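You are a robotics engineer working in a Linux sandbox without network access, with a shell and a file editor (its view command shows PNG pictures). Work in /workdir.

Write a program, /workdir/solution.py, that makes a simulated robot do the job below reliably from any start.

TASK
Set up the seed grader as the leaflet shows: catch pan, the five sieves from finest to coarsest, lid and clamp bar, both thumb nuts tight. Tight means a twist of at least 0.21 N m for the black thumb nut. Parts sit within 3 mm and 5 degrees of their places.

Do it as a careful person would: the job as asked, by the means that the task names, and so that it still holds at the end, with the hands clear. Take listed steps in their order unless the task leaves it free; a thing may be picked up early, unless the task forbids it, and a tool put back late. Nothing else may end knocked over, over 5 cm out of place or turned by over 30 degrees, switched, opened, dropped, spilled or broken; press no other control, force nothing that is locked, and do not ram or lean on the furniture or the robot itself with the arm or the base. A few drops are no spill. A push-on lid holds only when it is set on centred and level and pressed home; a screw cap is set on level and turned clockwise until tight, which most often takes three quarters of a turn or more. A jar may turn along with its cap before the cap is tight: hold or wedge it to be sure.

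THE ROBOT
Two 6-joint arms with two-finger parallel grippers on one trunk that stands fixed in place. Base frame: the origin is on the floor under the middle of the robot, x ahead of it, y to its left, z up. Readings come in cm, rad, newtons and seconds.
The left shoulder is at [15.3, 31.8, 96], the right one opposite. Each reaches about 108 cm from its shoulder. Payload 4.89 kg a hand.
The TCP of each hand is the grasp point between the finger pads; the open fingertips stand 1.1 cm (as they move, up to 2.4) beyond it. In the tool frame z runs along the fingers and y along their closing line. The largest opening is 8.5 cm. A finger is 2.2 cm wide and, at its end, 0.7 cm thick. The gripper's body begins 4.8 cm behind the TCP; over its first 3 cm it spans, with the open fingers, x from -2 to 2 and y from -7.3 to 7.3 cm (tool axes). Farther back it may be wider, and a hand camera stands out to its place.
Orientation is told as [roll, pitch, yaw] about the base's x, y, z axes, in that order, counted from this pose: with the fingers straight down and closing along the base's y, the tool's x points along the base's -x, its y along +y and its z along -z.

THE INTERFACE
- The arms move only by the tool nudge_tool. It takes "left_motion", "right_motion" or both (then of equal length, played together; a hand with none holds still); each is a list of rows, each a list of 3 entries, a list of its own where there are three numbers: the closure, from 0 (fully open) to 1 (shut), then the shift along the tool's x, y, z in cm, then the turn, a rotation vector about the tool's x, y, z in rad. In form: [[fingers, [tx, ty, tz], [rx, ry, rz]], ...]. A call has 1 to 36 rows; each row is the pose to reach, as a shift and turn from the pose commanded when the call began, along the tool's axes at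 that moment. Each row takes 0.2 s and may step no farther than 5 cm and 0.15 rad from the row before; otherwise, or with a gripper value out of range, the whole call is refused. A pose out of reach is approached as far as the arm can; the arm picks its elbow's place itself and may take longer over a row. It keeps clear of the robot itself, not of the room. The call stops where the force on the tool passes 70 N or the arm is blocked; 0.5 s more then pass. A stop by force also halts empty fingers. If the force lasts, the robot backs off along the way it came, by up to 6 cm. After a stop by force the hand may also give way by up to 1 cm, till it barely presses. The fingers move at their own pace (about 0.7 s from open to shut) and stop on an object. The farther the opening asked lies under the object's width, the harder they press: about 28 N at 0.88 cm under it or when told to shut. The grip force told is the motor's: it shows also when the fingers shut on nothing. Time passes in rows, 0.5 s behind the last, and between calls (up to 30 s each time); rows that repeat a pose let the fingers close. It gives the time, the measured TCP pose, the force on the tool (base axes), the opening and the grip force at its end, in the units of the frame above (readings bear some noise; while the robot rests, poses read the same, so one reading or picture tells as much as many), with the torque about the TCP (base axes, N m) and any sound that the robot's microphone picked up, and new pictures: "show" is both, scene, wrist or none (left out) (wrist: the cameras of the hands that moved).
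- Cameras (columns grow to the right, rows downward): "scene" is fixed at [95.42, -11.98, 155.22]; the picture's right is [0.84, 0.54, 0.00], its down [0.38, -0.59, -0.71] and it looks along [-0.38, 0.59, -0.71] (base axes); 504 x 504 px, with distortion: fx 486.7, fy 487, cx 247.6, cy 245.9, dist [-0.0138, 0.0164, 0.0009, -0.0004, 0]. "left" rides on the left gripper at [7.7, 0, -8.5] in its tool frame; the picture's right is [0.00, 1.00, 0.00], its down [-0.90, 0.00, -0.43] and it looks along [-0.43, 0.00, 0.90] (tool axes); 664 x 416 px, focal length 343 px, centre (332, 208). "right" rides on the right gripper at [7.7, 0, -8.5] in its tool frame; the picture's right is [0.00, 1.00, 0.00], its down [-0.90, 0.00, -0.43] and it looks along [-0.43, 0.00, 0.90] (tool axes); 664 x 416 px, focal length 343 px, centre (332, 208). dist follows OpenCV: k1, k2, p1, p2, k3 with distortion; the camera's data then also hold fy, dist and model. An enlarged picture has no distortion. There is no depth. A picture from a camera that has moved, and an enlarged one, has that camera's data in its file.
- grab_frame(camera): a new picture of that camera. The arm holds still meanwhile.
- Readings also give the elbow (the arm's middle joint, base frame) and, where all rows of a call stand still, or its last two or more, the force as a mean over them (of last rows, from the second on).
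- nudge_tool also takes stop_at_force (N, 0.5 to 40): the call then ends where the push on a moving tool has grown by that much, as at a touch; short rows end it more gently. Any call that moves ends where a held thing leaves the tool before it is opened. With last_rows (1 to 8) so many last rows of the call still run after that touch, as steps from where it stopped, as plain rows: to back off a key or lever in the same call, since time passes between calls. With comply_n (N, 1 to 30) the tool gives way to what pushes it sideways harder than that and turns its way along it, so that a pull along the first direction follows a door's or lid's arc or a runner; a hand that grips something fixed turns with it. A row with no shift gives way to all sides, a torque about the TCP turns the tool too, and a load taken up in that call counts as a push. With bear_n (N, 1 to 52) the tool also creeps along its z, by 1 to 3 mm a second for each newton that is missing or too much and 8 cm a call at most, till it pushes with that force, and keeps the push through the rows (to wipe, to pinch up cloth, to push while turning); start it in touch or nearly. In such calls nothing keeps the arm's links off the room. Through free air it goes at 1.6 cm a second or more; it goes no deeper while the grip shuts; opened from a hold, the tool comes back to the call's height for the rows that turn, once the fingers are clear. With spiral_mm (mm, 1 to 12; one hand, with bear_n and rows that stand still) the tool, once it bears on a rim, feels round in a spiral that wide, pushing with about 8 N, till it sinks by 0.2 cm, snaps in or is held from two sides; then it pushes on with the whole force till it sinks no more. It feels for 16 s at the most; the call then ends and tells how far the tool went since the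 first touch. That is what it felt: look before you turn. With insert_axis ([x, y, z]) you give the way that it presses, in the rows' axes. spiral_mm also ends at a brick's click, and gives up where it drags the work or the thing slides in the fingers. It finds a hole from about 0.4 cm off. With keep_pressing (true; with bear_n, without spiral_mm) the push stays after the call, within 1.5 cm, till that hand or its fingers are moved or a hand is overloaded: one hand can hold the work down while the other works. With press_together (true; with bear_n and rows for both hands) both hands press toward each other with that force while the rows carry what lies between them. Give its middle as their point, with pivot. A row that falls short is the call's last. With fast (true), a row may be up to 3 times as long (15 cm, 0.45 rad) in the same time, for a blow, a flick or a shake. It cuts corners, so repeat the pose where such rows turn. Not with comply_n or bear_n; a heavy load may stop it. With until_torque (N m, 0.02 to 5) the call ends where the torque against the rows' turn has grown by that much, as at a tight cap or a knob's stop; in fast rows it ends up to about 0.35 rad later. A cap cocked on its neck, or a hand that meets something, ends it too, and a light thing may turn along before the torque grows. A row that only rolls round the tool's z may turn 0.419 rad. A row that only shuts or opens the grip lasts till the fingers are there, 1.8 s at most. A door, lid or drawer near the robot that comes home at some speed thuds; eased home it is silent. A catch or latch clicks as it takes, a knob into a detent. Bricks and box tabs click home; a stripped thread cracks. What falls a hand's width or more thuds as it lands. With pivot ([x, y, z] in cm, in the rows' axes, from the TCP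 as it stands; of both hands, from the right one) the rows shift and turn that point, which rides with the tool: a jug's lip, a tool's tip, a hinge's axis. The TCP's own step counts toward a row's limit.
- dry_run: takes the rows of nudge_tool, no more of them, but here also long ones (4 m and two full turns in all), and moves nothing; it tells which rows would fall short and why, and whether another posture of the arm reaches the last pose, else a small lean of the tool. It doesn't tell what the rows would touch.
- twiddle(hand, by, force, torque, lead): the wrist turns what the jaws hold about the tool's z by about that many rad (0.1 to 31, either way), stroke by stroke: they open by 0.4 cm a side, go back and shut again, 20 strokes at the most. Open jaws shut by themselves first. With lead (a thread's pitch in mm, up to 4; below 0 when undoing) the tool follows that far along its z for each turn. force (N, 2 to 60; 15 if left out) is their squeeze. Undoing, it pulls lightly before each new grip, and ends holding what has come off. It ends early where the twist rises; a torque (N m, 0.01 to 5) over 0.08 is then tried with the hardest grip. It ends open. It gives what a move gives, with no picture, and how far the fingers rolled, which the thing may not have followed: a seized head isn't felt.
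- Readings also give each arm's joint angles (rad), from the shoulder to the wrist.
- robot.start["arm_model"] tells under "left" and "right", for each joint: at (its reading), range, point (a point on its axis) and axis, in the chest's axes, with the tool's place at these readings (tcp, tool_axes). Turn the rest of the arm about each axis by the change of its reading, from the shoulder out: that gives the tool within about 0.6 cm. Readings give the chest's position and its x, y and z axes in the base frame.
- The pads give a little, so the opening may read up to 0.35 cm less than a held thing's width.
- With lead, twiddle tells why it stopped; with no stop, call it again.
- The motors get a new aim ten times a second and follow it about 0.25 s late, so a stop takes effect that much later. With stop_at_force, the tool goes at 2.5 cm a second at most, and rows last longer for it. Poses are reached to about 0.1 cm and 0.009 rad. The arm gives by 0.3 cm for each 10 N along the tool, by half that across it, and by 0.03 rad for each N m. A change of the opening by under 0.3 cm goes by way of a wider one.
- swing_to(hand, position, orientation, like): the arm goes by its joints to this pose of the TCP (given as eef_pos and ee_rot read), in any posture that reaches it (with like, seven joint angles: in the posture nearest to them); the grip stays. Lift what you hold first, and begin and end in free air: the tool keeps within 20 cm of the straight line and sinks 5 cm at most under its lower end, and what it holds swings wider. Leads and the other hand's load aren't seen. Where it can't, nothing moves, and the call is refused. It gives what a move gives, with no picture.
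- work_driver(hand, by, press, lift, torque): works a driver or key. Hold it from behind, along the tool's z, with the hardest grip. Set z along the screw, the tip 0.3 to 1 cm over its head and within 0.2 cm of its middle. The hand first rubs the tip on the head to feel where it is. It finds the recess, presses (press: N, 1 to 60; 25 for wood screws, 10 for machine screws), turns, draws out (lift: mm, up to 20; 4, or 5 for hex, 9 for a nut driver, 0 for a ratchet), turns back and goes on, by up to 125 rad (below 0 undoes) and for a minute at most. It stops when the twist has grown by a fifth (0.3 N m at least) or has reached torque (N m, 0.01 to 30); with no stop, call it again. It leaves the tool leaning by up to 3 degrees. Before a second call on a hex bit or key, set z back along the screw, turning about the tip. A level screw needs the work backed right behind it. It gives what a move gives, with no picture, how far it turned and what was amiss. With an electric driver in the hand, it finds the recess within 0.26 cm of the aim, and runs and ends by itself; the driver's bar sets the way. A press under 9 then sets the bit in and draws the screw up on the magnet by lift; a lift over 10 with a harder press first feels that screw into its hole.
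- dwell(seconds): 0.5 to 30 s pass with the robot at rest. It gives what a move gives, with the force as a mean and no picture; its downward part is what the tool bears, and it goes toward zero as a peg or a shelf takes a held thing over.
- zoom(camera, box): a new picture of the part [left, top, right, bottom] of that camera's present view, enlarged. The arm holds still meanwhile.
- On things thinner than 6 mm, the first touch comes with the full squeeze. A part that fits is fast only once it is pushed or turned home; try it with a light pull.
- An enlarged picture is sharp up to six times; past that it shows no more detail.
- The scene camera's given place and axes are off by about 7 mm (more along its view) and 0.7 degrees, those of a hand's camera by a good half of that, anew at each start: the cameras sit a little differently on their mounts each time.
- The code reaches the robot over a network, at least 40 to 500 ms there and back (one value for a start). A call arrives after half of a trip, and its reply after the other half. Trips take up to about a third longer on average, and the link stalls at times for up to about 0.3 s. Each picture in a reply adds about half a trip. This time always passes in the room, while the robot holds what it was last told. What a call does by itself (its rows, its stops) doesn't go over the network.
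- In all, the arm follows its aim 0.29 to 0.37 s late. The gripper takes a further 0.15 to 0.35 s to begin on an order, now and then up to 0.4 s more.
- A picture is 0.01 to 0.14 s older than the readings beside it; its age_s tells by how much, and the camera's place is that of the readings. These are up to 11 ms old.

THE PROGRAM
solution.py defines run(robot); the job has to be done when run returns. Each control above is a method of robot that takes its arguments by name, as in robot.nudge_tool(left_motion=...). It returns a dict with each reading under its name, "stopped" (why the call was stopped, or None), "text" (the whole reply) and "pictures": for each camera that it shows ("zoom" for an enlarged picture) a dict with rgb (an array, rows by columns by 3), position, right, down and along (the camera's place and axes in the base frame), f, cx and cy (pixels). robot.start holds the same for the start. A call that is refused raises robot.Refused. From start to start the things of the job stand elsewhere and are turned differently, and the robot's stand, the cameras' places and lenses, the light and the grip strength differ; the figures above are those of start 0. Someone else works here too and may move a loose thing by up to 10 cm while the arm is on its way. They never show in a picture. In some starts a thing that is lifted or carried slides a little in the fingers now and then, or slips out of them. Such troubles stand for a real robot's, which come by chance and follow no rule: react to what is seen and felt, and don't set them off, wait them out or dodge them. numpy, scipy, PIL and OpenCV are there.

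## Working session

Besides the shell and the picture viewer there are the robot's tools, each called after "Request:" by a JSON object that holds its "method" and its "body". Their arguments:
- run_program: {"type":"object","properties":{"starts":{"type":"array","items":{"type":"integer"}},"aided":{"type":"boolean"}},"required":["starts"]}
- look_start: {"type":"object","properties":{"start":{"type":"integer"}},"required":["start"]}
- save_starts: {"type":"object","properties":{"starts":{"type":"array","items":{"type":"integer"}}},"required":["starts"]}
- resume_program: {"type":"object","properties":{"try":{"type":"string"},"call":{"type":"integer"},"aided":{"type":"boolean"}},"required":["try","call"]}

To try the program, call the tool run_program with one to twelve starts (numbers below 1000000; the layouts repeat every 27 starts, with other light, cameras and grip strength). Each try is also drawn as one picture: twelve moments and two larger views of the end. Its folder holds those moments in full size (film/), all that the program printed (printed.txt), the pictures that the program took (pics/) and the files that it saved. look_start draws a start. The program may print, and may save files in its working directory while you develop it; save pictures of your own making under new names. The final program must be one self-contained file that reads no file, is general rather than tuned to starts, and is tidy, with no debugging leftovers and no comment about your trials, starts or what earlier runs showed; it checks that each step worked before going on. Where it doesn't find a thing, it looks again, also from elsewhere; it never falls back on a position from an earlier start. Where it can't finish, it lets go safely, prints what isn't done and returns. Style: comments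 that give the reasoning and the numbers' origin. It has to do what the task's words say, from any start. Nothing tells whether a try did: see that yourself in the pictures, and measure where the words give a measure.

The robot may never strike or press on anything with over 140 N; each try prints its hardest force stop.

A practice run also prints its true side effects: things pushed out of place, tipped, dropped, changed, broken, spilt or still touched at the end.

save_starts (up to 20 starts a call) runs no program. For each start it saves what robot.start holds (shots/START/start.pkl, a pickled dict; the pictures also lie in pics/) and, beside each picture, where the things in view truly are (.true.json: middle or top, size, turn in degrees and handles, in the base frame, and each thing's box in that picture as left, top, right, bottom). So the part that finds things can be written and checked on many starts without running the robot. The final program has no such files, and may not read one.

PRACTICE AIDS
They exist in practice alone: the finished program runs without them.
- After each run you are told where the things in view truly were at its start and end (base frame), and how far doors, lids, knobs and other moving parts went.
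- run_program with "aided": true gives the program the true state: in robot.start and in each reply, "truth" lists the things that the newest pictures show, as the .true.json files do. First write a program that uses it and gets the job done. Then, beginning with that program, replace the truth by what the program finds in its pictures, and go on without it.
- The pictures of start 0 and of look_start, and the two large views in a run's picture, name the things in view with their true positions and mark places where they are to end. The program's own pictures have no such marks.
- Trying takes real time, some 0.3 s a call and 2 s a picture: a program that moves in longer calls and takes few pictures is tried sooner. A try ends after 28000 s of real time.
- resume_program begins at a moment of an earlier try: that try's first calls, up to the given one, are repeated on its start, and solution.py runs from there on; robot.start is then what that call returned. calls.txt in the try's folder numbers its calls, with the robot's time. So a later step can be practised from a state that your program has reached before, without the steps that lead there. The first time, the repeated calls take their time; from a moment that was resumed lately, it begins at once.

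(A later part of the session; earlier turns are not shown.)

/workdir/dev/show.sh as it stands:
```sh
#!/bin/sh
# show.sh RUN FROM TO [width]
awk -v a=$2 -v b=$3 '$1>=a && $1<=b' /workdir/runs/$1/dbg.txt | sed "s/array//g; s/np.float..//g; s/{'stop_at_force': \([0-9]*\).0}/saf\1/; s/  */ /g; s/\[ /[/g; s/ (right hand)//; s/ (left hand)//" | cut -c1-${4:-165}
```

Request:
{"method": "run_program", "body": {"starts": [18,16,20,7,10,2,14,17,23,26,4,24], "aided": true}}

```text
start 18: the program ran to its end; ended at 1604 s after 624 calls; force stops 0; side effects: none; picture: runs/028_start18/film.png
truly, at the start (base frame, cm): seed grader stand middle [90.0, -5.9, 86.6], turned -94.0 degrees; catch pan middle [73.8, 20.2, 75.6], turned -137.0 degrees; blue sieve middle [94.5, -27.9, 75.6], turned -158.0 degrees; green sieve middle [86.8, 24.9, 75.6], turned -174.0 degrees; yellow sieve middle [96.3, -43.2, 75.6], turned 49.0 degrees; orange sieve middle [95.2, 10.7, 75.6], turned -54.0 degrees; red sieve middle [72.4, -8.5, 75.6], turned 27.0 degrees; white sieve lid middle [68.7, 5.8, 75.2], turned -136.0 degrees; clamp bar middle [80.5, -7.0, 74.6], turned -90.0 degrees; black thumb nut middle [72.9, -39.8, 74.9], turned 171.0 degrees; black thumb nut middle [75.1, -19.7, 74.9], turned -130.0 degrees
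truly, at the end (base frame, cm): seed grader stand middle [90.0, -5.8, 86.6], turned -94.0 degrees; catch pan middle [90.0, -5.9, 80.0], turned -137.0 degrees; blue sieve middle [89.9, -5.9, 82.6], turned -158.0 degrees; green sieve middle [89.9, -5.8, 85.2], turned -173.0 degrees; yellow sieve middle [90.0, -5.9, 87.8], turned 50.0 degrees; orange sieve middle [90.0, -5.9, 90.4], turned -43.0 degrees; red sieve middle [90.0, -5.9, 93.0], turned 29.0 degrees; white sieve lid middle [90.0, -5.9, 95.2], turned -135.0 degrees; clamp bar middle [90.0, -5.8, 97.2], turned -94.0 degrees; black thumb nut middle [89.6, -12.0, 98.7], turned 143.0 degrees; black thumb nut middle [90.4, 0.4, 98.7], turned -142.0 degrees
Mishap: the fingers did not get round the green sieve.
Mishap: the fingers did not get round the green sieve.
Mishap: the fingers did not get round the green sieve.
Mishap: the fingers did not get round the green sieve.
Mishap: the fingers did not get round the green sieve.
The grader is set up and both nuts are tight.
stock 10 [90.04 -5.83] 85.8 cat:r-2 blu:r-2 gre:l0* gre:r-2 ! gre:l-2* ! gre:l0* ! gre:l-2* gre:r-2 ! gre:r-2 ! gre:r-2 yel:r-4 ora:l-12* ora:r-8 red:r-12 lid:r-14 cla:r14~ cla:r35 fir:l25 sec:r-12 T97.79/4 T97.79/4 | fitted 10 cpu 139 MB 446

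start 16: the program ran to its end; ended at 1418 s after 548 calls; force stops 0; side effects: none; picture: runs/028_start16/film.png
truly, at the start (base frame, cm): seed grader stand middle [92.2, -5.1, 86.6], turned 108.0 degrees; catch pan middle [96.7, 22.9, 75.6], turned -21.0 degrees; blue sieve middle [90.8, -22.8, 75.6], turned -61.0 degrees; green sieve middle [83.8, 24.1, 75.6], turned -60.0 degrees; yellow sieve middle [92.7, -38.8, 75.6], turned 129.0 degrees; orange sieve middle [75.4, -0.1, 75.6], turned 70.0 degrees; red sieve middle [77.4, -16.7, 75.6], turned -93.0 degrees; white sieve lid middle [70.8, 12.3, 75.2], turned 134.0 degrees; clamp bar middle [64.3, -10.3, 74.6], turned -70.0 degrees; black thumb nut middle [72.3, -26.0, 74.9], turned 104.0 degrees; black thumb nut middle [71.7, -41.5, 74.9], turned 81.0 degrees
truly, at the end (base frame, cm): seed grader stand middle [92.4, -4.9, 86.6], turned 106.0 degrees; catch pan middle [92.4, -4.9, 80.0], turned -30.0 degrees; blue sieve middle [92.4, -4.9, 82.6], turned -63.0 degrees; green sieve middle [92.4, -4.8, 85.2], turned -63.0 degrees; yellow sieve middle [92.4, -4.8, 87.8], turned 129.0 degrees; orange sieve middle [92.5, -4.8, 90.4], turned 68.0 degrees; red sieve middle [92.5, -4.8, 93.0], turned -94.0 degrees; white sieve lid middle [92.5, -4.8, 95.2], turned 131.0 degrees; clamp bar middle [92.4, -4.8, 97.2], turned -74.0 degrees; black thumb nut middle [90.7, 1.0, 98.7], turned 79.0 degrees; black thumb nut middle [94.2, -10.8, 98.7], turned 54.0 degrees
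The grader is set up and both nuts are tight.
stock 10 [92.14 -5.09] 108.2 cat:l-8* cat:r-6 (5) blu:r-8 gre:l0* gre:r-8 yel:r-10 ora:r-14 red:r16 lid:r25 cla:l45 (15) fir:l25 sec:r25 ? stand0.31/-1 T97.80/4 T97.79/4 | fitted 10 cpu 127 MB 771

start 20: the program ran to its end; ended at 1376 s after 569 calls; force stops 0; side effects: none; picture: runs/028_start20/film.png
truly, at the start (base frame, cm): seed grader stand middle [92.2, -8.2, 86.6], turned 102.0 degrees; catch pan middle [92.7, 24.2, 75.6], turned 6.0 degrees; blue sieve middle [65.6, -11.1, 75.6], turned 90.0 degrees; green sieve middle [69.8, 21.8, 75.6], turned 140.0 degrees; yellow sieve middle [73.6, -36.7, 75.6], turned 125.0 degrees; orange sieve middle [92.7, 10.2, 75.6], turned -64.0 degrees; red sieve middle [74.3, -23.6, 75.6], turned 20.0 degrees; white sieve lid middle [77.0, 9.3, 75.2], turned 162.0 degrees; clamp bar middle [76.5, -8.5, 74.6], turned 86.0 degrees; black thumb nut middle [86.3, -38.9, 74.9], turned -17.0 degrees; black thumb nut middle [69.9, 0.0, 74.9], turned -169.0 degrees
truly, at the end (base frame, cm): seed grader stand middle [92.2, -8.1, 86.6], turned 102.0 degrees; catch pan middle [92.2, -8.2, 80.0], turned 140.0 degrees; blue sieve middle [92.2, -8.3, 82.6], turned 93.0 degrees; green sieve middle [92.2, -8.2, 85.2], turned 142.0 degrees; yellow sieve middle [92.2, -8.1, 87.8], turned 121.0 degrees; orange sieve middle [92.3, -8.1, 90.4], turned 31.0 degrees; red sieve middle [92.3, -8.0, 93.0], turned 21.0 degrees; white sieve lid middle [92.3, -8.0, 95.2], turned 161.0 degrees; clamp bar middle [92.2, -8.2, 97.2], turned 102.0 degrees; black thumb nut middle [93.5, -14.2, 98.7], turned -48.0 degrees; black thumb nut middle [90.9, -2.1, 98.7], turned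 146.0 degrees
Mishap: the fingers did not get round the catch pan.
The grader is set up and both nuts are tight.
stock 10 [92.16 -8.21] 101.9 cat:l-2* cat:r-4 ! cat:r-4 (8) blu:r-4 gre:r-6 yel:r-8 ora:l-8* ora:r-10 red:r-14 lid:r20 cla:l50 (19) fir:r25 sec:r20 T97.79/4 T97.79/4 | fitted 10 cpu 102 MB 390

start 7: the program ran to its end; ended at 1356 s after 539 calls; force stops 0; side effects: none; picture: runs/028_start7/film.png
truly, at the start (base frame, cm): seed grader stand middle [87.2, -7.1, 86.6], turned -85.0 degrees; catch pan middle [81.6, 10.1, 75.6], turned 77.0 degrees; blue sieve middle [94.2, -24.6, 75.6], turned -64.0 degrees; green sieve middle [94.4, 22.1, 75.6], turned 35.0 degrees; yellow sieve middle [75.4, -29.9, 75.6], turned -55.0 degrees; orange sieve middle [77.6, 26.0, 75.6], turned -5.0 degrees; red sieve middle [65.6, -17.5, 75.6], turned 103.0 degrees; white sieve lid middle [62.4, -0.6, 75.2], turned 42.0 degrees; clamp bar middle [74.6, -10.1, 74.6], turned -81.0 degrees; black thumb nut middle [97.4, -2.9, 74.9], turned -172.0 degrees; black thumb nut middle [82.1, -20.8, 74.9], turned 112.0 degrees
truly, at the end (base frame, cm): seed grader stand middle [87.2, -7.1, 86.6], turned -85.0 degrees; catch pan middle [87.2, -7.0, 80.0], turned 78.0 degrees; blue sieve middle [87.1, -7.1, 82.6], turned -68.0 degrees; green sieve middle [87.2, -7.1, 85.2], turned 37.0 degrees; yellow sieve middle [87.2, -7.1, 87.8], turned -55.0 degrees; orange sieve middle [87.3, -7.1, 90.4], turned -5.0 degrees; red sieve middle [87.2, -7.1, 93.0], turned 102.0 degrees; white sieve lid middle [87.2, -7.1, 95.2], turned 42.0 degrees; clamp bar middle [87.2, -7.1, 97.2], turned -86.0 degrees; black thumb nut middle [86.7, -0.9, 98.7], turned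 135.0 degrees; black thumb nut middle [87.7, -13.3, 98.7], turned 81.0 degrees
The grader is set up and both nuts are tight.
stock 10 [87.28 -7.05] 94.7 cat:l0* cat:r0 blu:r0 gre:l-4* gre:r0 yel:r-2 ora:l0* ora:r-4 red:r-6 lid:r-8 cla:r35 (23) fir:l-30~ fir:l-20 fir:l50 sec:r-6 T97.80/4 T97.80/5 | fitted 10 cpu 95 MB 390

start 10: the program ran to its end; ended at 1367 s after 576 calls; force stops 0; side effects: none; picture: runs/028_start10/film.png
truly, at the start (base frame, cm): seed grader stand middle [88.6, -4.7, 86.6], turned -86.0 degrees; catch pan middle [63.1, -12.5, 75.6], turned 43.0 degrees; blue sieve middle [74.5, -38.3, 75.6], turned -86.0 degrees; green sieve middle [75.0, 26.4, 75.6], turned -145.0 degrees; yellow sieve middle [88.3, -36.6, 75.6], turned 111.0 degrees; orange sieve middle [95.4, 17.3, 75.6], turned 173.0 degrees; red sieve middle [86.7, -24.5, 75.6], turned 26.0 degrees; white sieve lid middle [82.5, 12.9, 75.2], turned 116.0 degrees; clamp bar middle [76.1, -6.6, 74.6], turned -69.0 degrees; black thumb nut middle [69.1, -26.9, 74.9], turned 35.0 degrees; black thumb nut middle [76.9, -22.9, 74.9], turned -128.0 degrees
truly, at the end (base frame, cm): seed grader stand middle [88.7, -4.6, 86.6], turned -86.0 degrees; catch pan middle [88.6, -4.7, 80.0], turned 43.0 degrees; blue sieve middle [88.6, -4.7, 82.6], turned -87.0 degrees; green sieve middle [88.6, -4.7, 85.2], turned -145.0 degrees; yellow sieve middle [88.7, -4.6, 87.8], turned 111.0 degrees; orange sieve middle [88.6, -4.6, 90.4], turned -135.0 degrees; red sieve middle [88.6, -4.7, 93.0], turned 28.0 degrees; white sieve lid middle [88.6, -4.7, 95.2], turned 119.0 degrees; clamp bar middle [88.6, -4.5, 97.2], turned -86.0 degrees; black thumb nut middle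 [89.1, -10.8, 98.7], turned -6.0 degrees; black thumb nut middle [88.2, 1.6, 98.7], turned -125.0 degrees
Mishap: the clamp bar slipped out of the fingers.
The grader is set up and both nuts are tight.
stock 10 [88.48 -4.68] 93.6 cat:r0 blu:r0 blu:r0 gre:l0* gre:r-2 slid0.41 yel:r-4 slid0.41 ora:l-8* ora:r-8 red:r-10 slid1.04 lid:r-12 cla:r45 ! cla:r45 slid0.29 (20) fir:l-16 sec:r-10 T97.79/4 T97.79/6 | fitted 10 cpu 104 MB 405

start 2: the program ran to its end; ended at 1024 s after 447 calls; force stops 0; side effects: none; picture: runs/028_start2/film.png
truly, at the start (base frame, cm): seed grader stand middle [62.1, 50.4, 86.6], turned 149.0 degrees; catch pan middle [48.6, 67.8, 75.6], turned -65.0 degrees; blue sieve middle [68.2, 63.4, 75.6], turned 129.0 degrees; green sieve middle [44.9, 81.7, 75.6], turned 22.0 degrees; yellow sieve middle [82.2, 32.8, 75.6], turned 51.0 degrees; orange sieve middle [61.8, 71.6, 75.6], turned -54.0 degrees; red sieve middle [88.8, 44.7, 75.6], turned -92.0 degrees; white sieve lid middle [38.9, 60.2, 75.2], turned 94.0 degrees; clamp bar middle [50.0, 44.5, 74.6], turned -57.0 degrees; black thumb nut middle [77.6, 41.8, 74.9], turned -151.0 degrees; black thumb nut middle [71.7, 27.9, 74.9], turned -104.0 degrees; grey cage middle [27.6, 82.0, 76.1], turned -45.0 degrees
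truly, at the end (base frame, cm): seed grader stand middle [62.1, 50.4, 86.6], turned 149.0 degrees; catch pan middle [62.1, 50.4, 80.0], turned -71.0 degrees; blue sieve middle [62.0, 50.4, 82.6], turned 65.0 degrees; green sieve middle [62.1, 50.4, 85.2], turned 22.0 degrees; yellow sieve middle [62.1, 50.4, 87.8], turned 142.0 degrees; orange sieve middle [62.1, 50.5, 90.4], turned -53.0 degrees; red sieve middle [62.1, 50.5, 93.0], turned -92.0 degrees; white sieve lid middle [62.2, 50.5, 95.2], turned 93.0 degrees; clamp bar middle [62.2, 50.4, 97.2], turned -31.0 degrees; black thumb nut middle [56.7, 53.5, 98.7], turned 177.0 degrees; black thumb nut middle [67.4, 47.2, 98.7], turned -138.0 degrees
The grader is set up and both nuts are tight.
stock 10 [62.18 50.46] 149.3 cat:l0 blu:l8* blu:l0 gre:l0 yel:l10* yel:l0 ora:l0 red:l0 lid:l0 cla:l40 (10) fir:l16 sec:l6 ? T97.80/6 ? T97.79/7 | fitted 10 cpu 56 MB 288

start 14: the program ran to its end; ended at 1459 s after 529 calls; force stops 0; side effects: none; picture: runs/028_start14/film.png
truly, at the start (base frame, cm): seed grader stand middle [85.8, -7.5, 86.6], turned -89.0 degrees; catch pan middle [68.9, 0.3, 75.6], turned -157.0 degrees; blue sieve middle [93.2, -26.3, 75.6], turned -111.0 degrees; green sieve middle [90.7, 24.2, 75.6], turned 22.0 degrees; yellow sieve middle [94.1, -44.5, 75.6], turned -103.0 degrees; orange sieve middle [92.5, 12.3, 75.6], turned 152.0 degrees; red sieve middle [82.0, -24.5, 75.6], turned -103.0 degrees; white sieve lid middle [64.6, 13.2, 75.2], turned -131.0 degrees; clamp bar middle [72.9, -36.3, 74.6], turned 88.0 degrees; black thumb nut middle [79.2, -38.6, 74.9], turned -122.0 degrees; black thumb nut middle [67.3, -15.0, 74.9], turned -97.0 degrees
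truly, at the end (base frame, cm): seed grader stand middle [85.8, -7.4, 86.6], turned -89.0 degrees; catch pan middle [85.7, -7.5, 80.0], turned -157.0 degrees; blue sieve middle [85.7, -7.6, 82.6], turned -117.0 degrees; green sieve middle [85.8, -7.6, 85.2], turned 22.0 degrees; yellow sieve middle [85.8, -7.5, 87.8], turned -104.0 degrees; orange sieve middle [85.8, -7.5, 90.4], turned 163.0 degrees; red sieve middle [85.7, -7.5, 93.0], turned -103.0 degrees; white sieve lid middle [85.7, -7.6, 95.2], turned -131.0 degrees; clamp bar middle [85.7, -7.5, 97.2], turned 91.0 degrees; black thumb nut middle [85.9, -13.6, 98.7], turned -166.0 degrees; black thumb nut middle [85.6, -1.2, 98.7], turned -124.0 degrees
Mishap: the fingers did not get round the green sieve.
Mishap: the fingers did not get round the green sieve.
The grader is set up and both nuts are tight.
stock 10 [85.71 -7.55] 91.1 cat:r0 blu:r0 gre:l0* ! gre:l0* gre:r0 ! gre:r0 yel:r0 ora:l-6* ora:r-4 red:r-2 lid:r-4 cla:r20 (5) fir:r-12 (5) sec:r-2 (11) T97.79/9 T97.78/4 | fitted 10 cpu 121 MB 447

start 17: the program ran to its end; ended at 1229 s after 467 calls; force stops 0; side effects: none; picture: runs/028_start17/film.png
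truly, at the start (base frame, cm): seed grader stand middle [85.4, -10.5, 86.6], turned 172.0 degrees; catch pan middle [92.0, 3.8, 75.6], turned 15.0 degrees; blue sieve middle [90.4, -33.8, 75.6], turned 70.0 degrees; green sieve middle [95.3, 18.0, 75.6], turned -137.0 degrees; yellow sieve middle [66.2, -43.4, 75.6], turned -76.0 degrees; orange sieve middle [68.8, -7.8, 75.6], turned -70.0 degrees; red sieve middle [77.3, -35.0, 75.6], turned -88.0 degrees; white sieve lid middle [68.2, -21.0, 75.2], turned 124.0 degrees; clamp bar middle [73.0, 10.4, 74.6], turned -32.0 degrees; black thumb nut middle [83.3, -45.1, 74.9], turned -151.0 degrees; black thumb nut middle [83.1, -51.8, 74.9], turned 172.0 degrees; grey cage middle [77.5, 28.5, 76.1], turned -90.0 degrees
truly, at the end (base frame, cm): seed grader stand middle [85.4, -10.5, 86.6], turned 172.0 degrees; catch pan middle [85.4, -10.5, 80.0], turned 59.0 degrees; blue sieve middle [85.3, -10.5, 82.6], turned 71.0 degrees; green sieve middle [85.4, -10.5, 85.2], turned -115.0 degrees; yellow sieve middle [85.4, -10.6, 87.8], turned -76.0 degrees; orange sieve middle [85.4, -10.6, 90.4], turned -72.0 degrees; red sieve middle [85.4, -10.5, 93.0], turned -88.0 degrees; white sieve lid middle [85.4, -10.5, 95.2], turned 124.0 degrees; clamp bar middle [85.4, -10.5, 97.2], turned -8.0 degrees; black thumb nut middle [79.2, -9.6, 98.7], turned 178.0 degrees; black thumb nut middle [91.5, -11.4, 98.7], turned 146.0 degrees
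The grader is set up and both nuts are tight.
stock 10 [ 85.4  -10.55] 171.9 cat:l-12* cat:r2 blu:r0 gre:l-8* gre:r0 yel:r0 ora:r0 red:r0 lid:r-2 cla:r-4 fir:r0 sec:r-16 T97.80/12 T97.79/4 | fitted 10 cpu 80 MB 293

start 23: the program ran to its end; ended at 1277 s after 507 calls; force stops 0; side effects: none; picture: runs/028_start23/film.png
truly, at the start (base frame, cm): seed grader stand middle [87.0, -7.0, 86.6], turned -90.0 degrees; catch pan middle [77.9, 8.5, 75.6], turned -121.0 degrees; blue sieve middle [95.6, -27.1, 75.6], turned 4.0 degrees; green sieve middle [71.9, 30.0, 75.6], turned -144.0 degrees; yellow sieve middle [73.2, -40.5, 75.6], turned 6.0 degrees; orange sieve middle [64.9, 4.2, 75.6], turned -74.0 degrees; red sieve middle [101.8, -41.1, 75.6], turned 45.0 degrees; white sieve lid middle [91.3, 11.6, 75.2], turned 47.0 degrees; clamp bar middle [75.8, -25.9, 74.6], turned -65.0 degrees; black thumb nut middle [100.6, -5.6, 74.9], turned 123.0 degrees; black thumb nut middle [76.0, -11.7, 74.9], turned -95.0 degrees
truly, at the end (base frame, cm): seed grader stand middle [87.0, -7.0, 86.6], turned -90.0 degrees; catch pan middle [87.0, -6.9, 80.0], turned -121.0 degrees; blue sieve middle [87.0, -7.0, 82.6], turned -2.0 degrees; green sieve middle [87.0, -7.0, 85.2], turned -145.0 degrees; yellow sieve middle [87.0, -7.0, 87.8], turned 6.0 degrees; orange sieve middle [87.0, -6.9, 90.4], turned -74.0 degrees; red sieve middle [87.1, -6.9, 93.0], turned 92.0 degrees; white sieve lid middle [87.1, -6.9, 95.2], turned 48.0 degrees; clamp bar middle [87.0, -7.0, 97.2], turned -90.0 degrees; black thumb nut middle [87.0, -0.8, 98.7], turned 128.0 degrees; black thumb nut middle [87.0, -13.2, 98.7], turned -126.0 degrees
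The grader is set up and both nuts are tight.
stock 10 [87.04 -6.9 ] 90.0 cat:r0 blu:r0 gre:l0* gre:r0 yel:r-2 ora:r-4 red:r-16 lid:l25 cla:r25 (15) fir:r45 sec:r-6 T97.79/17 T97.80/12 | fitted 10 cpu 90 MB 370

start 26: the program ran to its end; ended at 1385 s after 518 calls; force stops 0; side effects: none; picture: runs/028_start26/film.png
truly, at the start (base frame, cm): seed grader stand middle [87.8, -6.7, 86.6], turned -71.0 degrees; catch pan middle [75.8, 27.2, 75.6], turned -126.0 degrees; blue sieve middle [90.8, -26.1, 75.6], turned -75.0 degrees; green sieve middle [100.7, 24.2, 75.6], turned -140.0 degrees; yellow sieve middle [89.1, -45.7, 75.6], turned -168.0 degrees; orange sieve middle [86.3, 11.1, 75.6], turned -124.0 degrees; red sieve middle [77.9, -24.6, 75.6], turned 2.0 degrees; white sieve lid middle [69.5, 10.2, 75.2], turned 109.0 degrees; clamp bar middle [70.5, -10.0, 74.6], turned -130.0 degrees; black thumb nut middle [69.7, -31.6, 74.9], turned 111.0 degrees; black thumb nut middle [73.8, -39.9, 74.9], turned -174.0 degrees
truly, at the end (base frame, cm): seed grader stand middle [87.8, -6.7, 86.6], turned -71.0 degrees; catch pan middle [87.8, -6.7, 80.0], turned -104.0 degrees; blue sieve middle [87.7, -6.6, 82.6], turned -75.0 degrees; green sieve middle [87.8, -6.7, 85.2], turned -146.0 degrees; yellow sieve middle [87.9, -6.7, 87.8], turned -168.0 degrees; orange sieve middle [87.9, -6.8, 90.4], turned -88.0 degrees; red sieve middle [87.9, -6.7, 93.0], turned 3.0 degrees; white sieve lid middle [87.9, -6.7, 95.2], turned 109.0 degrees; clamp bar middle [87.8, -6.7, 97.2], turned 109.0 degrees; black thumb nut middle [89.7, -12.6, 98.7], turned 88.0 degrees; black thumb nut middle [85.8, -0.9, 98.7], turned 155.0 degrees
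The grader is set up and both nuts are tight.
stock 10 [87.8  -6.66] 108.6 cat:l0* slid0.24 cat:r0 blu:r0 gre:l20* gre:r0 yel:r-2 ora:l0* ora:r-8 red:r-8 lid:r-10 cla:l35 fir:r-14 sec:r-12 T97.79/5 T97.79/4 | fitted 10 cpu 99 MB 424

start 4: the program ran to its end; ended at 1233 s after 450 calls; force stops 0; side effects: none; picture: runs/028_start4/film.png
truly, at the start (base frame, cm): seed grader stand middle [82.5, -13.2, 86.6], turned -176.0 degrees; catch pan middle [78.0, 1.4, 75.6], turned -87.0 degrees; blue sieve middle [90.1, -33.2, 75.6], turned -53.0 degrees; green sieve middle [86.5, 11.6, 75.6], turned -175.0 degrees; yellow sieve middle [93.4, -48.8, 75.6], turned 177.0 degrees; orange sieve middle [89.4, 0.7, 75.6], turned -81.0 degrees; red sieve middle [66.9, -24.6, 75.6], turned 110.0 degrees; white sieve lid middle [66.3, 9.1, 75.2], turned -30.0 degrees; clamp bar middle [74.7, -52.4, 74.6], turned 144.0 degrees; black thumb nut middle [73.6, -38.1, 74.9], turned -119.0 degrees; black thumb nut middle [78.8, -23.0, 74.9], turned -82.0 degrees; grey cage middle [77.5, 28.5, 76.1], turned -90.0 degrees
truly, at the end (base frame, cm): seed grader stand middle [82.5, -13.2, 86.6], turned -176.0 degrees; catch pan middle [82.6, -13.3, 80.3], turned -83.0 degrees; blue sieve middle [82.4, -13.1, 82.9], turned -51.0 degrees; green sieve middle [82.1, -13.1, 85.5], turned -172.0 degrees; yellow sieve middle [81.8, -13.0, 88.0], turned -178.0 degrees; orange sieve middle [81.5, -13.0, 90.6], turned -72.0 degrees; red sieve middle [81.2, -12.9, 93.2], turned 122.0 degrees; white sieve lid middle [80.9, -12.4, 95.7], turned -8.0 degrees; clamp bar middle [74.7, -52.4, 74.6], turned 144.0 degrees; black thumb nut middle [73.6, -38.1, 74.9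], turned -119.0 degrees; black thumb nut middle [78.8, -23.0, 74.9], turned -82.0 degrees; black end cap middle [67.5, 46.5, 74.9], turned -90.0 degrees
Mishap: the catch pan slipped out of the fingers.
Mishap: the lid slipped out of the fingers.
Mishap: the lid is nowhere to be seen.
Mishap: the red sieve does not show on its seat.
Mishap: the orange sieve does not show on its seat.
Mishap: the yellow sieve does not show on its seat.
Mishap: the green sieve does not show on its seat.
Not done: the green sieve is not in place.
Not done: the yellow sieve is not in place.
Not done: the orange sieve is not in place.
Not done: the red sieve is not in place.
Not done: the lid is not in place.
Not done: the clamp bar is not in place.
Not done: the first nut is not in place.
Not done: the second nut is not in place.
Not done: the first nut is not tight.
Not done: the second nut is not tight.
stock 10 [ 82.6  -13.21] 3.8 cat:l0* cat:r2 ! cat:r2 blu:r0 gre:l0* gre:r0 yel:r0 ora:l-10* ora:r0 red:r0 lid:r0 slid0.60 ! ? lid:r-12 ! ? ? ? ? ? ? ? ? ! ? ? ? ? ? ? ? ? ! ? ? ? ? ? ? ? ? ! ? ? ? ? ? ? ? ? ! | fitted 2 cpu 144 MB 282

start 24: the program ran to its end; ended at 1315 s after 519 calls; force stops 0; side effects: none; picture: runs/028_start24/film.png
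truly, at the start (base frame, cm): seed grader stand middle [87.4, -7.5, 86.6], turned 96.0 degrees; catch pan middle [82.5, 11.3, 75.6], turned -100.0 degrees; blue sieve middle [87.6, -24.4, 75.6], turned 84.0 degrees; green sieve middle [96.9, 20.7, 75.6], turned -177.0 degrees; yellow sieve middle [71.5, -31.8, 75.6], turned 24.0 degrees; orange sieve middle [93.7, 8.9, 75.6], turned -68.0 degrees; red sieve middle [91.5, -38.9, 75.6], turned -151.0 degrees; white sieve lid middle [70.5, 7.9, 75.2], turned -121.0 degrees; clamp bar middle [74.1, -9.0, 74.6], turned 121.0 degrees; black thumb nut middle [64.3, -12.0, 74.9], turned 60.0 degrees; black thumb nut middle [77.2, -22.5, 74.9], turned -38.0 degrees; grey cage middle [77.5, 38.5, 76.1], turned -90.0 degrees
truly, at the end (base frame, cm): seed grader stand middle [87.4, -7.5, 86.6], turned 97.0 degrees; catch pan middle [87.4, -7.4, 80.0], turned -99.0 degrees; blue sieve middle [87.5, -7.5, 82.6], turned 83.0 degrees; green sieve middle [87.5, -7.5, 85.2], turned 164.0 degrees; yellow sieve middle [87.5, -7.5, 87.8], turned 24.0 degrees; orange sieve middle [87.4, -7.5, 90.4], turned -67.0 degrees; red sieve middle [87.4, -7.5, 93.0], turned -151.0 degrees; white sieve lid middle [87.4, -7.5, 95.2], turned -121.0 degrees; clamp bar middle [87.5, -7.5, 97.2], turned 97.0 degrees; black thumb nut middle [88.1, -13.6, 98.7], turned 33.0 degrees; black thumb nut middle [86.7, -1.3, 98.7], turned -58.0 degrees
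The grader is set up and both nuts are tight.
stock 10 [87.42 -7.59] 96.5 cat:l0* cat:r0 blu:r0 gre:l-10* gre:r0 yel:r-2 ora:l-12* ora:r-6 red:r-6 lid:r-8 cla:r35 (7) fir:r-14 sec:r-8 T97.79/5 T97.79/5 | fitted 10 cpu 95 MB 348
```

```bash
cd /workdir; grep -h TWISTS runs/028_*/dbg.txt | cut -c1-200; grep -h -E "TAKE|TROUBLE" runs/028_start18/dbg.txt runs/028_start14/dbg.txt runs/028_start20/dbg.txt | grep -E "green|catch" | cut -c1-140
```

```text
467 TWISTS [0.22 0.21 0.33 0.36]
575 TWISTS [0.17 0.18 0.12 0.3  0.38 0.34]
449 TWISTS [0.22 0.2  0.16 0.13 0.07 0.16 0.26 0.34 0.41]
528 TWISTS [0.41 0.38 0.45 0.51]
433 TWISTS [0.22 0.28 0.41 0.46]
547 TWISTS [0.37 0.36 0.23 0.13]
371 TWISTS [0.23 0.19 0.21 0.12 0.19 0.13 0.18 0.19 0.27 0.31 0.28 0.45]
466 TWISTS [0.26 0.26 0.19 0.4 ]
522 TWISTS [0.21 0.26 0.28 0.36]
623 TWISTS [0.18 0.23 0.43 0.34]
368 TWISTS [0.19 0.23 0.4  0.19 0.24 0.36]
446 TWISTS [0.17 0.1  0.13 0.08 0.38 0.32 0.56]
459 TWISTS [0.25 0.3  0.38 0.33]
568 TWISTS [0.38 0.35 0.46 0.48]
424 TWISTS [0.26 0.22 0.24 0.2  0.2  0.09 0.07 0.28 0.26 0.21 0.21 0.2  0.12 0.16 0.33 0.26 0.35]
506 TWISTS [ 0.25  0.23  0.29  0.02  0.1   0.15 -0.12  0.17  0.27  0.23  0.34  0.4 ]
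424 TWISTS [0.14 0.28 0.27 0.34 0.37]
518 TWISTS [0.13 0.16 0.24 0.38 0.33]
424 TWISTS [0.24 0.19 0.28 0.22 0.48]
517 TWISTS [0.16 0.38 0.42 0.36]
448 TWISTS [0.21 0.24 0.25 0.46]
538 TWISTS [0.27 0.16 0.13 0.44 0.42]
47 TAKE catch pan True (array([-0.15,  0.05,  0.  ]), np.float64(0.34))
100 TAKE green sieve True (array([-0.14,  0.19,  0.  ]), np.float64(0.41))
117 TROUBLE the fingers did not get round the green sieve
132 TAKE green sieve False (array([-0.03,  0.07,  0.  ]), np.float64(0.32))
134 TROUBLE the fingers did not get round the green sieve
148 TAKE green sieve False (array([-0.04,  0.03,  0.  ]), np.float64(0.31))
150 TROUBLE the fingers did not get round the green sieve
164 TAKE green sieve True (array([-0.05,  0.03,  0.  ]), np.float64(0.36))
180 TAKE green sieve False (array([-0.17,  0.18,  0.  ]), np.float64(0.31))
182 TROUBLE the fingers did not get round the green sieve
196 TAKE green sieve False (array([-0.15,  0.02,  0.  ]), np.float64(0.3))
198 TROUBLE the fingers did not get round the green sieve
212 TAKE green sieve True (array([-0.03, -0.09,  0.  ]), np.float64(0.34))
44 TAKE catch pan True (array([ 0.01, -0.01,  0.  ]), np.float64(0.47))
94 TAKE green sieve False (array([-0.  , -0.11,  0.  ]), np.float64(0.31))
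96 TROUBLE the fingers did not get round the green sieve
110 TAKE green sieve True (array([ 0.02, -0.13,  0.  ]), np.float64(0.45))
125 TAKE green sieve False (array([ 0.15, -0.17,  0.  ]), np.float64(0.31))
127 TROUBLE the fingers did not get round the green sieve
141 TAKE green sieve True (array([-0.05, -0.  ,  0.  ]), np.float64(0.51))
46 TAKE catch pan True (array([-0.11, -0.13,  0.  ]), np.float64(0.44))
66 TROUBLE the fingers did not get round the catch pan
79 TAKE catch pan True (array([0.13, 0.05, 0.  ]), np.float64(0.55))
141 TAKE green sieve True (array([ 0.  , -0.01,  0.  ]), np.float64(0.43))
```

```bash
cd /workdir; grep -E "HOME|TROUBLE|SEAT|TAKE" runs/028_start4/dbg.txt | sed "s/array//g; s/np.float..//g; s/  */ /g" | head -32 | cut -c1-200
```

```text
43 TAKE catch pan True (([ 0.15, -0.16, 0. ]), (0.44))
49 HOME catch pan 0.0 2 [ 0.05 -0.02 0.02 0. -0. 0. ]
58 TAKE catch pan True (([-0.04, -0.06, 0. ]), (0.54))
61 TROUBLE the catch pan slipped out of the fingers
72 TAKE catch pan True (([0.02, 0.06, 0. ]), (0.54))
84 HOME catch pan 0.6 2 [ 0.05 -0.01 0.06 0. 0. 0. ]
89 SEAT catch pan True [0.03 0.07 0. ] [0.66 0.66] true [-0.1 0.11 -0. ] 0 stand [0. 0.] 0.0 true-now (([-0.1 , 0.01]), (0.2))
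96 TAKE blue sieve True (([-0.05, -0.05, 0. ]), (0.57))
106 HOME blue sieve 0.6 2 [-0.02 -0.02 0.05 0. -0. -0. ]
111 SEAT blue sieve True [-0.07 -0.01 0. ] [0.69 0.61] true [-0.2 0.01 -0. ] 0 stand [0. 0.] 0.0 true-now (([-0.1 , 0.01]), (0.2))
118 TAKE green sieve True (([-0.03, -0.23, 0. ]), (0.6))
124 HOME green sieve 0.0 2 [ 0. 0.02 0. -0.01 -0. -0. ]
133 TAKE green sieve True (([ 0.05, -0.04, 0. ]), (0.59))
145 HOME green sieve 0.6 2 [-0.09 -0.01 0.06 -0. 0. 0. ]
149 SEAT green sieve True [-0.09 -0.05 0. ] [0.73 0.62] true [-0.2 0.01 -0. ] 0 stand [0. 0.] 0.0 true-now (([-0.1 , 0.01]), (0.2))
155 TAKE yellow sieve True (([ 0.02, -0.03, 0. ]), (0.52))
167 HOME yellow sieve 0.6 2 [-0.11 -0.05 0.03 0. -0. 0. ]
171 SEAT yellow sieve True [-0.01 0.05 0. ] [0.69 0.62] true [-0.1 0.01 -0. ] 0 stand [0. 0.] 0.0 true-now (([-0.1 , 0.01]), (0.2))
179 TAKE orange sieve True (([-0.12, -0.29, 0. ]), (0.51))
185 HOME orange sieve 0.0 2 [-0.08 0.05 -0.01 -0.01 0. 0. ]
194 TAKE orange sieve True (([-0.16, 0.15, 0. ]), (0.53))
210 HOME orange sieve 0.6 2 [-0.01 0.05 0.04 0. 0. 0. ]
214 SEAT orange sieve True [0.01 0.07 0. ] [0.63 0.64] true [-0.1 0.01 -0. ] 0 stand [0. 0.] 0.0 true-now (([-0.1 , 0.01]), (0.2))
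221 TAKE red sieve True (([ 0.03, -0.04, 0. ]), (0.6))
231 HOME red sieve 0.6 2 [-0.06 0. -0. 0. 0. -0. ]
235 SEAT red sieve True [-0.04 -0.02 0. ] [0.79 0.62] true [-0.1 -0.09 -0. ] 0 stand [0. 0.] 0.0 true-now (([-0.1 , 0.01]), (0.2))
241 TAKE lid True (([-0.03, 0.08, 0. ]), (0.69))
248 TROUBLE the lid slipped out of the fingers
256 SEAT red sieve False [0.21 0.56 0. ] [0.28 0.64] true [-0.1 -0.09 -0. ] 0 stand [0. 0.] 0.0 true-now (([-0.1 , 0.01]), (0.2))
258 SEAT red sieve True [-0.03 -0.01 0. ] [0.36 0.63] true [-0.1 -0.09 -0. ] 0 stand [0. 0.] 0.0 true-now (([-0.1 , 0.01]), (0.2))
328 TROUBLE the lid is nowhere to be seen
336 SEAT red sieve False [-0.85 0.43 0. ] [0.17 0.35] true [-1.4 0.31 0.2 ] 5 stand [0. 0.] 0.0 true-now (([-0.1 , 0.01]), (0.2))
```

```bash
cd /workdir; dev/show.sh 028_start4 241 336 175 | grep -v "notice {'[fsc]" | grep -v "notice {}"
```

```text
241 TAKE lid True (([-0.03, 0.08, 0. ]), (0.69))
242 r t 603.8 17 [66.43 9.1 83.99 -0. 0. 0.87] e [0.03 -0.03 0. ] F [0.3 0.3 -1. ] T [0.01 0.01 0. ] g 2.73 saf7 
243 LOAD lid [-0.03 -0.01 -0.6 ] -0.0 sup [0.16 0.78 0.83] TRUE-est (([-0.06, 0.09, -0.03]), 0)
244 r t 607.2 12 [78.94 2.88 97.59 0.01 -0.04 1.35] e [0.08 -0.07 -0.18] F [-0.9 0.1 -0.9] T [0.01 0.01 -0.03] g 2.73 
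245 LOAD lid [0. 0. 0.] 0.0 sup [0.79 0.8 0.8 ] TRUE-est (([-0.04, 0.01, -0.04]), 3)
246 r t 610.0 9 [82.39 -9.76 102.32 0.01 -0.08 1.16] e [0.14 -0.05 -0.09] F [0. 0.3 -1.2] T [0.02 -0.01 0.04] g 2.73 
247 LOAD lid [0. 0. 0.] 0.0 sup [0.79 0.79 0.8 ] TRUE-est (([-0. , 0.04, -0.07]), 5)
248 TROUBLE the lid slipped out of the fingers
248 r t 613.1 11 [82.52 -12.89 100.2 0. -0. 0.89] e [0. 0. 0.] F [-0.3 -0.4 -0.2] T [0.02 -0.02 0.01] g 1.7 saf7 stopped in row 11: the held thing left the tool; the commanded
249 r t 614.2 2 [82.62 -12.94 101.97 0. -0.01 0.9 ] e [0.1 -0.05 -0.03] F [0.8 -0.3 -0.8] T [0.03 0.01 0. ] g 1.7 
250 r t 620.4 27 [44. -42.01 111.77 0.01 -0. -0. ] e [0. -0.01 -0.23] F [-0.4 -0.1 1.2] T [0.02 -0.04 -0.01] g 1.7 
255 r t 631.5 28 [84.02 -13.77 105.21 0. -0. -0.35] e [0.02 -0.05 0.01] F [-0.6 -0.8 -0.4] T [0.02 0.01 -0.02] g 1.7 
256 SEAT red sieve False [0.21 0.56 0. ] [0.28 0.64] true [-0.1 -0.09 -0. ] 0 stand [0. 0.] 0.0 true-now (([-0.1 , 0.01]), (0.2))
257 r t 635.5 16 [83.51 -12.09 105.11 0. -0. 0.87] e [-0.05 -0.02 -0.09] F [0.2 0.5 0.1] T [0. 0.02 0. ] g 1.7 
258 SEAT red sieve True [-0.03 -0.01 0. ] [0.36 0.63] true [-0.1 -0.09 -0. ] 0 stand [0. 0.] 0.0 true-now (([-0.1 , 0.01]), (0.2))
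258 PLAN lid right -12 0.0 0.0 None
259 r t 637.5 4 [82.8 -12.58 104.11 0. -0.21 0.87] e [0.04 -0.01 -0.02] F [-0.4 0.8 0. ] T [0. -0.02 -0.02] g 1.7 
260 r t 638.8 1 [82.81 -12.56 104.12 0. -0.21 0.87] e [0.05 0.01 -0.01] F [-0.6 0.9 -0.5] T [-0.01 -0.02 -0.02] g 4.12 
262 r t 642.4 6 [75.25 -15.53 104.1 0. -0.21 0.87] e [-0.04 -0.1 -0.03] F [0.5 0.3 0.5] T [-0.02 -0.01 -0.01] g 4.12 
263 r t 645.2 11 [71.98 -14.45 94.09 0. -0.35 0.18] e [0.05 0.03 -0.05] F [0.4 -0.7 0.2] T [0. 0. 0.02] g 4.12 
264 r t 646.3 2 [73.69 -14.19 94.12 0. -0.35 0.18] e [-0.01 -0.03 -0.02] F [-0.2 0.4 1. ] T [0. 0. 0.05] g 4.12 
266 r t 648.8 2 [72.06 -14.49 94.07 0. -0.35 0.18] e [0.13 -0.01 -0.07] F [-0.8 1.1 0. ] T [-0.01 0.01 0. ] g 4.12 
267 r t 651.0 8 [75.96 -20.89 94.4 0. -0.39 0.69] e [0.09 -0.05 -0.13] F [-0.3 -1.5 0.1] T [0.02 0.03 0. ] g 4.12 
268 r t 655.3 18 [87.39 -20.61 94.03 -0.01 -0.35 2.1 ] e [0.03 -0.08 -0.11] F [0.5 0.4 -0.4] T [0. -0.05 -0.01] g 4.12 
270 r t 658.2 4 [87.33 -20.51 98.05 -0.01 -0.35 2.1 ] e [-0.03 0.02 -0.09] F [0.1 -0.2 -0.2] T [0. 0.01 0. ] g 4.12 
272 r t 668.9 47 [82.63 -5.27 99.59 0. -0.16 -1.57] e [0.04 -0.03 0.03] F [-0.5 -0.2 -0.1] T [-0.02 0.04 0.01] g 4.12 
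273 r t 670.4 4 [82.54 -5.27 95.58 0. -0.16 -1.57] e [-0.05 -0.03 0.02] F [0.4 0.5 -0.5] T [-0.03 -0.04 0. ] g 4.12 
274 r t 671.5 2 [82.79 -6.95 95.49 0.01 -0.17 -1.57] e [0.03 0.05 0.06] F [-0.3 0.2 -0.4] T [-0.01 -0.01 0. ] g 4.12 
276 r t 673.9 2 [82.63 -5.31 95.59 0. -0.16 -1.57] e [0.04 -0.07 0.03] F [1. -0.1 0.1] T [0.02 0.02 -0.01] g 4.12 
277 r t 676.8 11 [68.17 -12.12 104.5 0. -0.16 -1.57] e [-0. 0.04 -0.06] F [-0.9 0.1 0.1] T [0.01 0.02 0.01] g 4.12 
278 r t 681.9 22 [43.95 -42.04 111.78 0.01 -0.01 0. ] e [-0.05 -0.04 -0.22] F [0. -0.9 -0.4] T [0.01 0. 0.01] g 4.12 
279 l t 689.2 33 [73.07 -7.48 93.44 0.01 -0.44 -0.54] e [-0.24 -0.37 0.18] F [0.3 0. -0.8] T [-0.02 0.01 0.01] g 8.48 
281 l t 697.2 30 [72.69 -2.77 99.16 -0.01 0.1 1.38] e [-0.2 -0.36 0.14] F [-0.4 1.2 0.3] T [0.02 0.03 -0.02] g 8.48 
282 l t 699.5 8 [83.47 -7.14 95.48 -0.01 0.35 1.38] e [-0.32 -0.38 0.14] F [0.1 -0.9 -0.7] T [0.01 -0.02 0. ] g 8.48 
284 l t 704.1 13 [80.33 2.68 97.96 0. 0. 0.73] e [-0.15 -0.47 0.22] F [-0.8 0.4 0.4] T [0. 0. -0.03] g 8.48 
285 l t 711.5 34 [83.84 -5.7 95.01 0.01 -0.26 -1.76] e [-0.21 -0.43 0.15] F [0.3 -0.7 0.1] T [-0.02 -0.01 -0.01] g 8.48 
287 l t 720.4 35 [44.05 41.87 112.12 0. -0.01 -0.01] e [0.05 -0.13 0.12] F [-0.5 0.5 1.1] T [-0.01 0. 0. ] g 8.48 
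292 r t 732.0 31 [92.42 -13.2 105.08 0.01 -0.35 -0. ] e [0.06 0.01 -0.12] F [-0.2 -0.3 -0.1] T [0.01 0. 0. ] g 4.12 
294 r t 740.6 31 [44.07 -42.03 111.81 0. -0. 0. ] e [0.07 -0.03 -0.19] F [0. 0.1 -0.4] T [0. -0.01 -0.01] g 4.12 
295 l t 748.5 36 [88.61 -6.93 105.41 0.01 -0.52 -0.36] e [-0.3 -0.52 0.21] F [-0.7 -0.4 -0.2] T [0. 0.05 0.05] g 8.48 
297 l t 752.8 9 [88.01 7.59 105.39 0. -0.17 -0.18] e [-0.2 -0.5 0.19] F [-0.8 0. -0.2] T [0.04 0.01 -0.02] g 8.48 
299 l t 761.0 31 [44.17 41.88 112.09 0. -0.01 -0.01] e [0.17 -0.12 0.09] F [0.2 0.4 0.2] T [0.04 0.03 -0.02] g 8.48 
300 r t 768.5 34 [86.3 1.94 105.15 0. -0.26 0.35] e [0.08 -0.04 -0.05] F [-0.1 -1. 0.7] T [0.02 -0.03 0.01] g 4.12 
302 r t 772.6 10 [72.63 9.53 105.54 0. -0.01 0.35] e [0.02 -0.02 -0.08] F [-1.2 -0.9 -0.2] T [0. -0.01 0.04] g 4.12 
304 r t 781.2 33 [43.93 -42.07 111.76 0. -0. -0. ] e [-0.07 -0.07 -0.24] F [0.1 0.5 -0.4] T [-0.01 0.02 0. ] g 4.12 
305 l t 786.7 23 [72.47 12.42 105.88 0.01 -0. -0.36] e [-0.14 -0.35 0.26] F [-0.2 -0.5 0.2] T [-0.01 0.02 0. ] g 8.48 
307 l t 791.3 13 [55.69 -0.14 105.78 0. 0. -0.53] e [-0.3 -0.13 0.16] F [-0.3 -0.6 0.2] T [-0.02 -0.02 -0.01] g 8.48 
309 l t 798.3 25 [44.12 41.87 112.12 0. -0.01 -0.01] e [0.12 -0.13 0.12] F [-0.5 0.1 0.7] T [0.05 -0.01 0.01] g 8.48 
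310 r t 803.4 22 [55.96 -4.74 105.51 0. -0.01 0.52] e [-0.03 -0.02 -0.11] F [-0.5 -0.3 -0.7] T [-0.02 -0.04 -0.01] g 4.12 
312 r t 808.0 12 [55.39 -24.12 105.54 0. 0. 0. ] e [0.03 -0.06 -0.08] F [-0.6 0.3 -0.8] T [0.01 -0.02 0.02] g 4.12 
314 r t 812.6 13 [44.08 -42.02 111.8 0. 0. 0. ] e [0.08 -0.02 -0.2 ] F [-0.2 0.8 -0.4] T [0.02 0.02 -0.05] g 4.12 
315 l t 820.3 35 [56.64 -20.69 105.73 0. 0. -0.89] e [-0.41 -0.24 0.11] F [0.1 1.1 -0.9] T [0. -0.01 0.01] g 8.48 
317 l t 823.8 8 [64.92 -28.12 105.27 0.01 -0.35 -0.71] e [-0.44 -0.33 0.07] F [-0.2 -0.7 -0.8] T [0. 0.01 0.01] g 8.48 
320 l t 834.4 40 [44.07 41.89 112.12 0. -0.01 -0.01] e [0.07 -0.11 0.12] F [0.6 -0.2 0.2] T [0.02 -0.01 0.02] g 8.48 
321 r t 838.5 17 [72.49 -36.77 105.5 0. 0. -0.17] e [0.09 -0. -0.12] F [-0.1 0.5 -0.1] T [0.02 -0.01 0.02] g 4.12 
323 r t 842.6 11 [90.73 -32.66 105.23 0. -0.09 0. ] e [-0.01 0.1 0.03] F [-0.6 0.7 -0.8] T [0.02 0.03 0.02] g 4.12 
325 r t 850.1 27 [44.1 -42.06 111.86 0. -0.01 0. ] e [0.1 -0.06 -0.14] F [0.2 -0.3 0.6] T [0.01 -0.01 -0.01] g 4.12 
327 l t 859.6 40 [82.59 -20.48 105.44 0. -0.52 -0.71] e [-0.36 -0.51 0.24] F [-0.1 0.1 -0.4] T [0.02 0. 0. ] g 8.48 
328 TROUBLE the lid is nowhere to be seen
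330 l t 871.2 40 [44.16 41.81 112.18 0. -0. -0.01] e [0.16 -0.19 0.18] F [0.2 -0.2 -0.4] T [0.01 0.04 0.01] g 8.48 
335 r t 882.3 28 [84.11 -13.74 105.25 0. 0. -0.35] e [0.11 -0.02 0.05] F [-0.2 -0.2 -0.7] T [-0.03 -0.04 0.01] g 4.12 
336 SEAT red sieve False [-0.85 0.43 0. ] [0.17 0.35] true [-1.4 0.31 0.2 ] 5 stand [0. 0.] 0.0 true-now (([-0.1 , 0.01]), (0.2))
```

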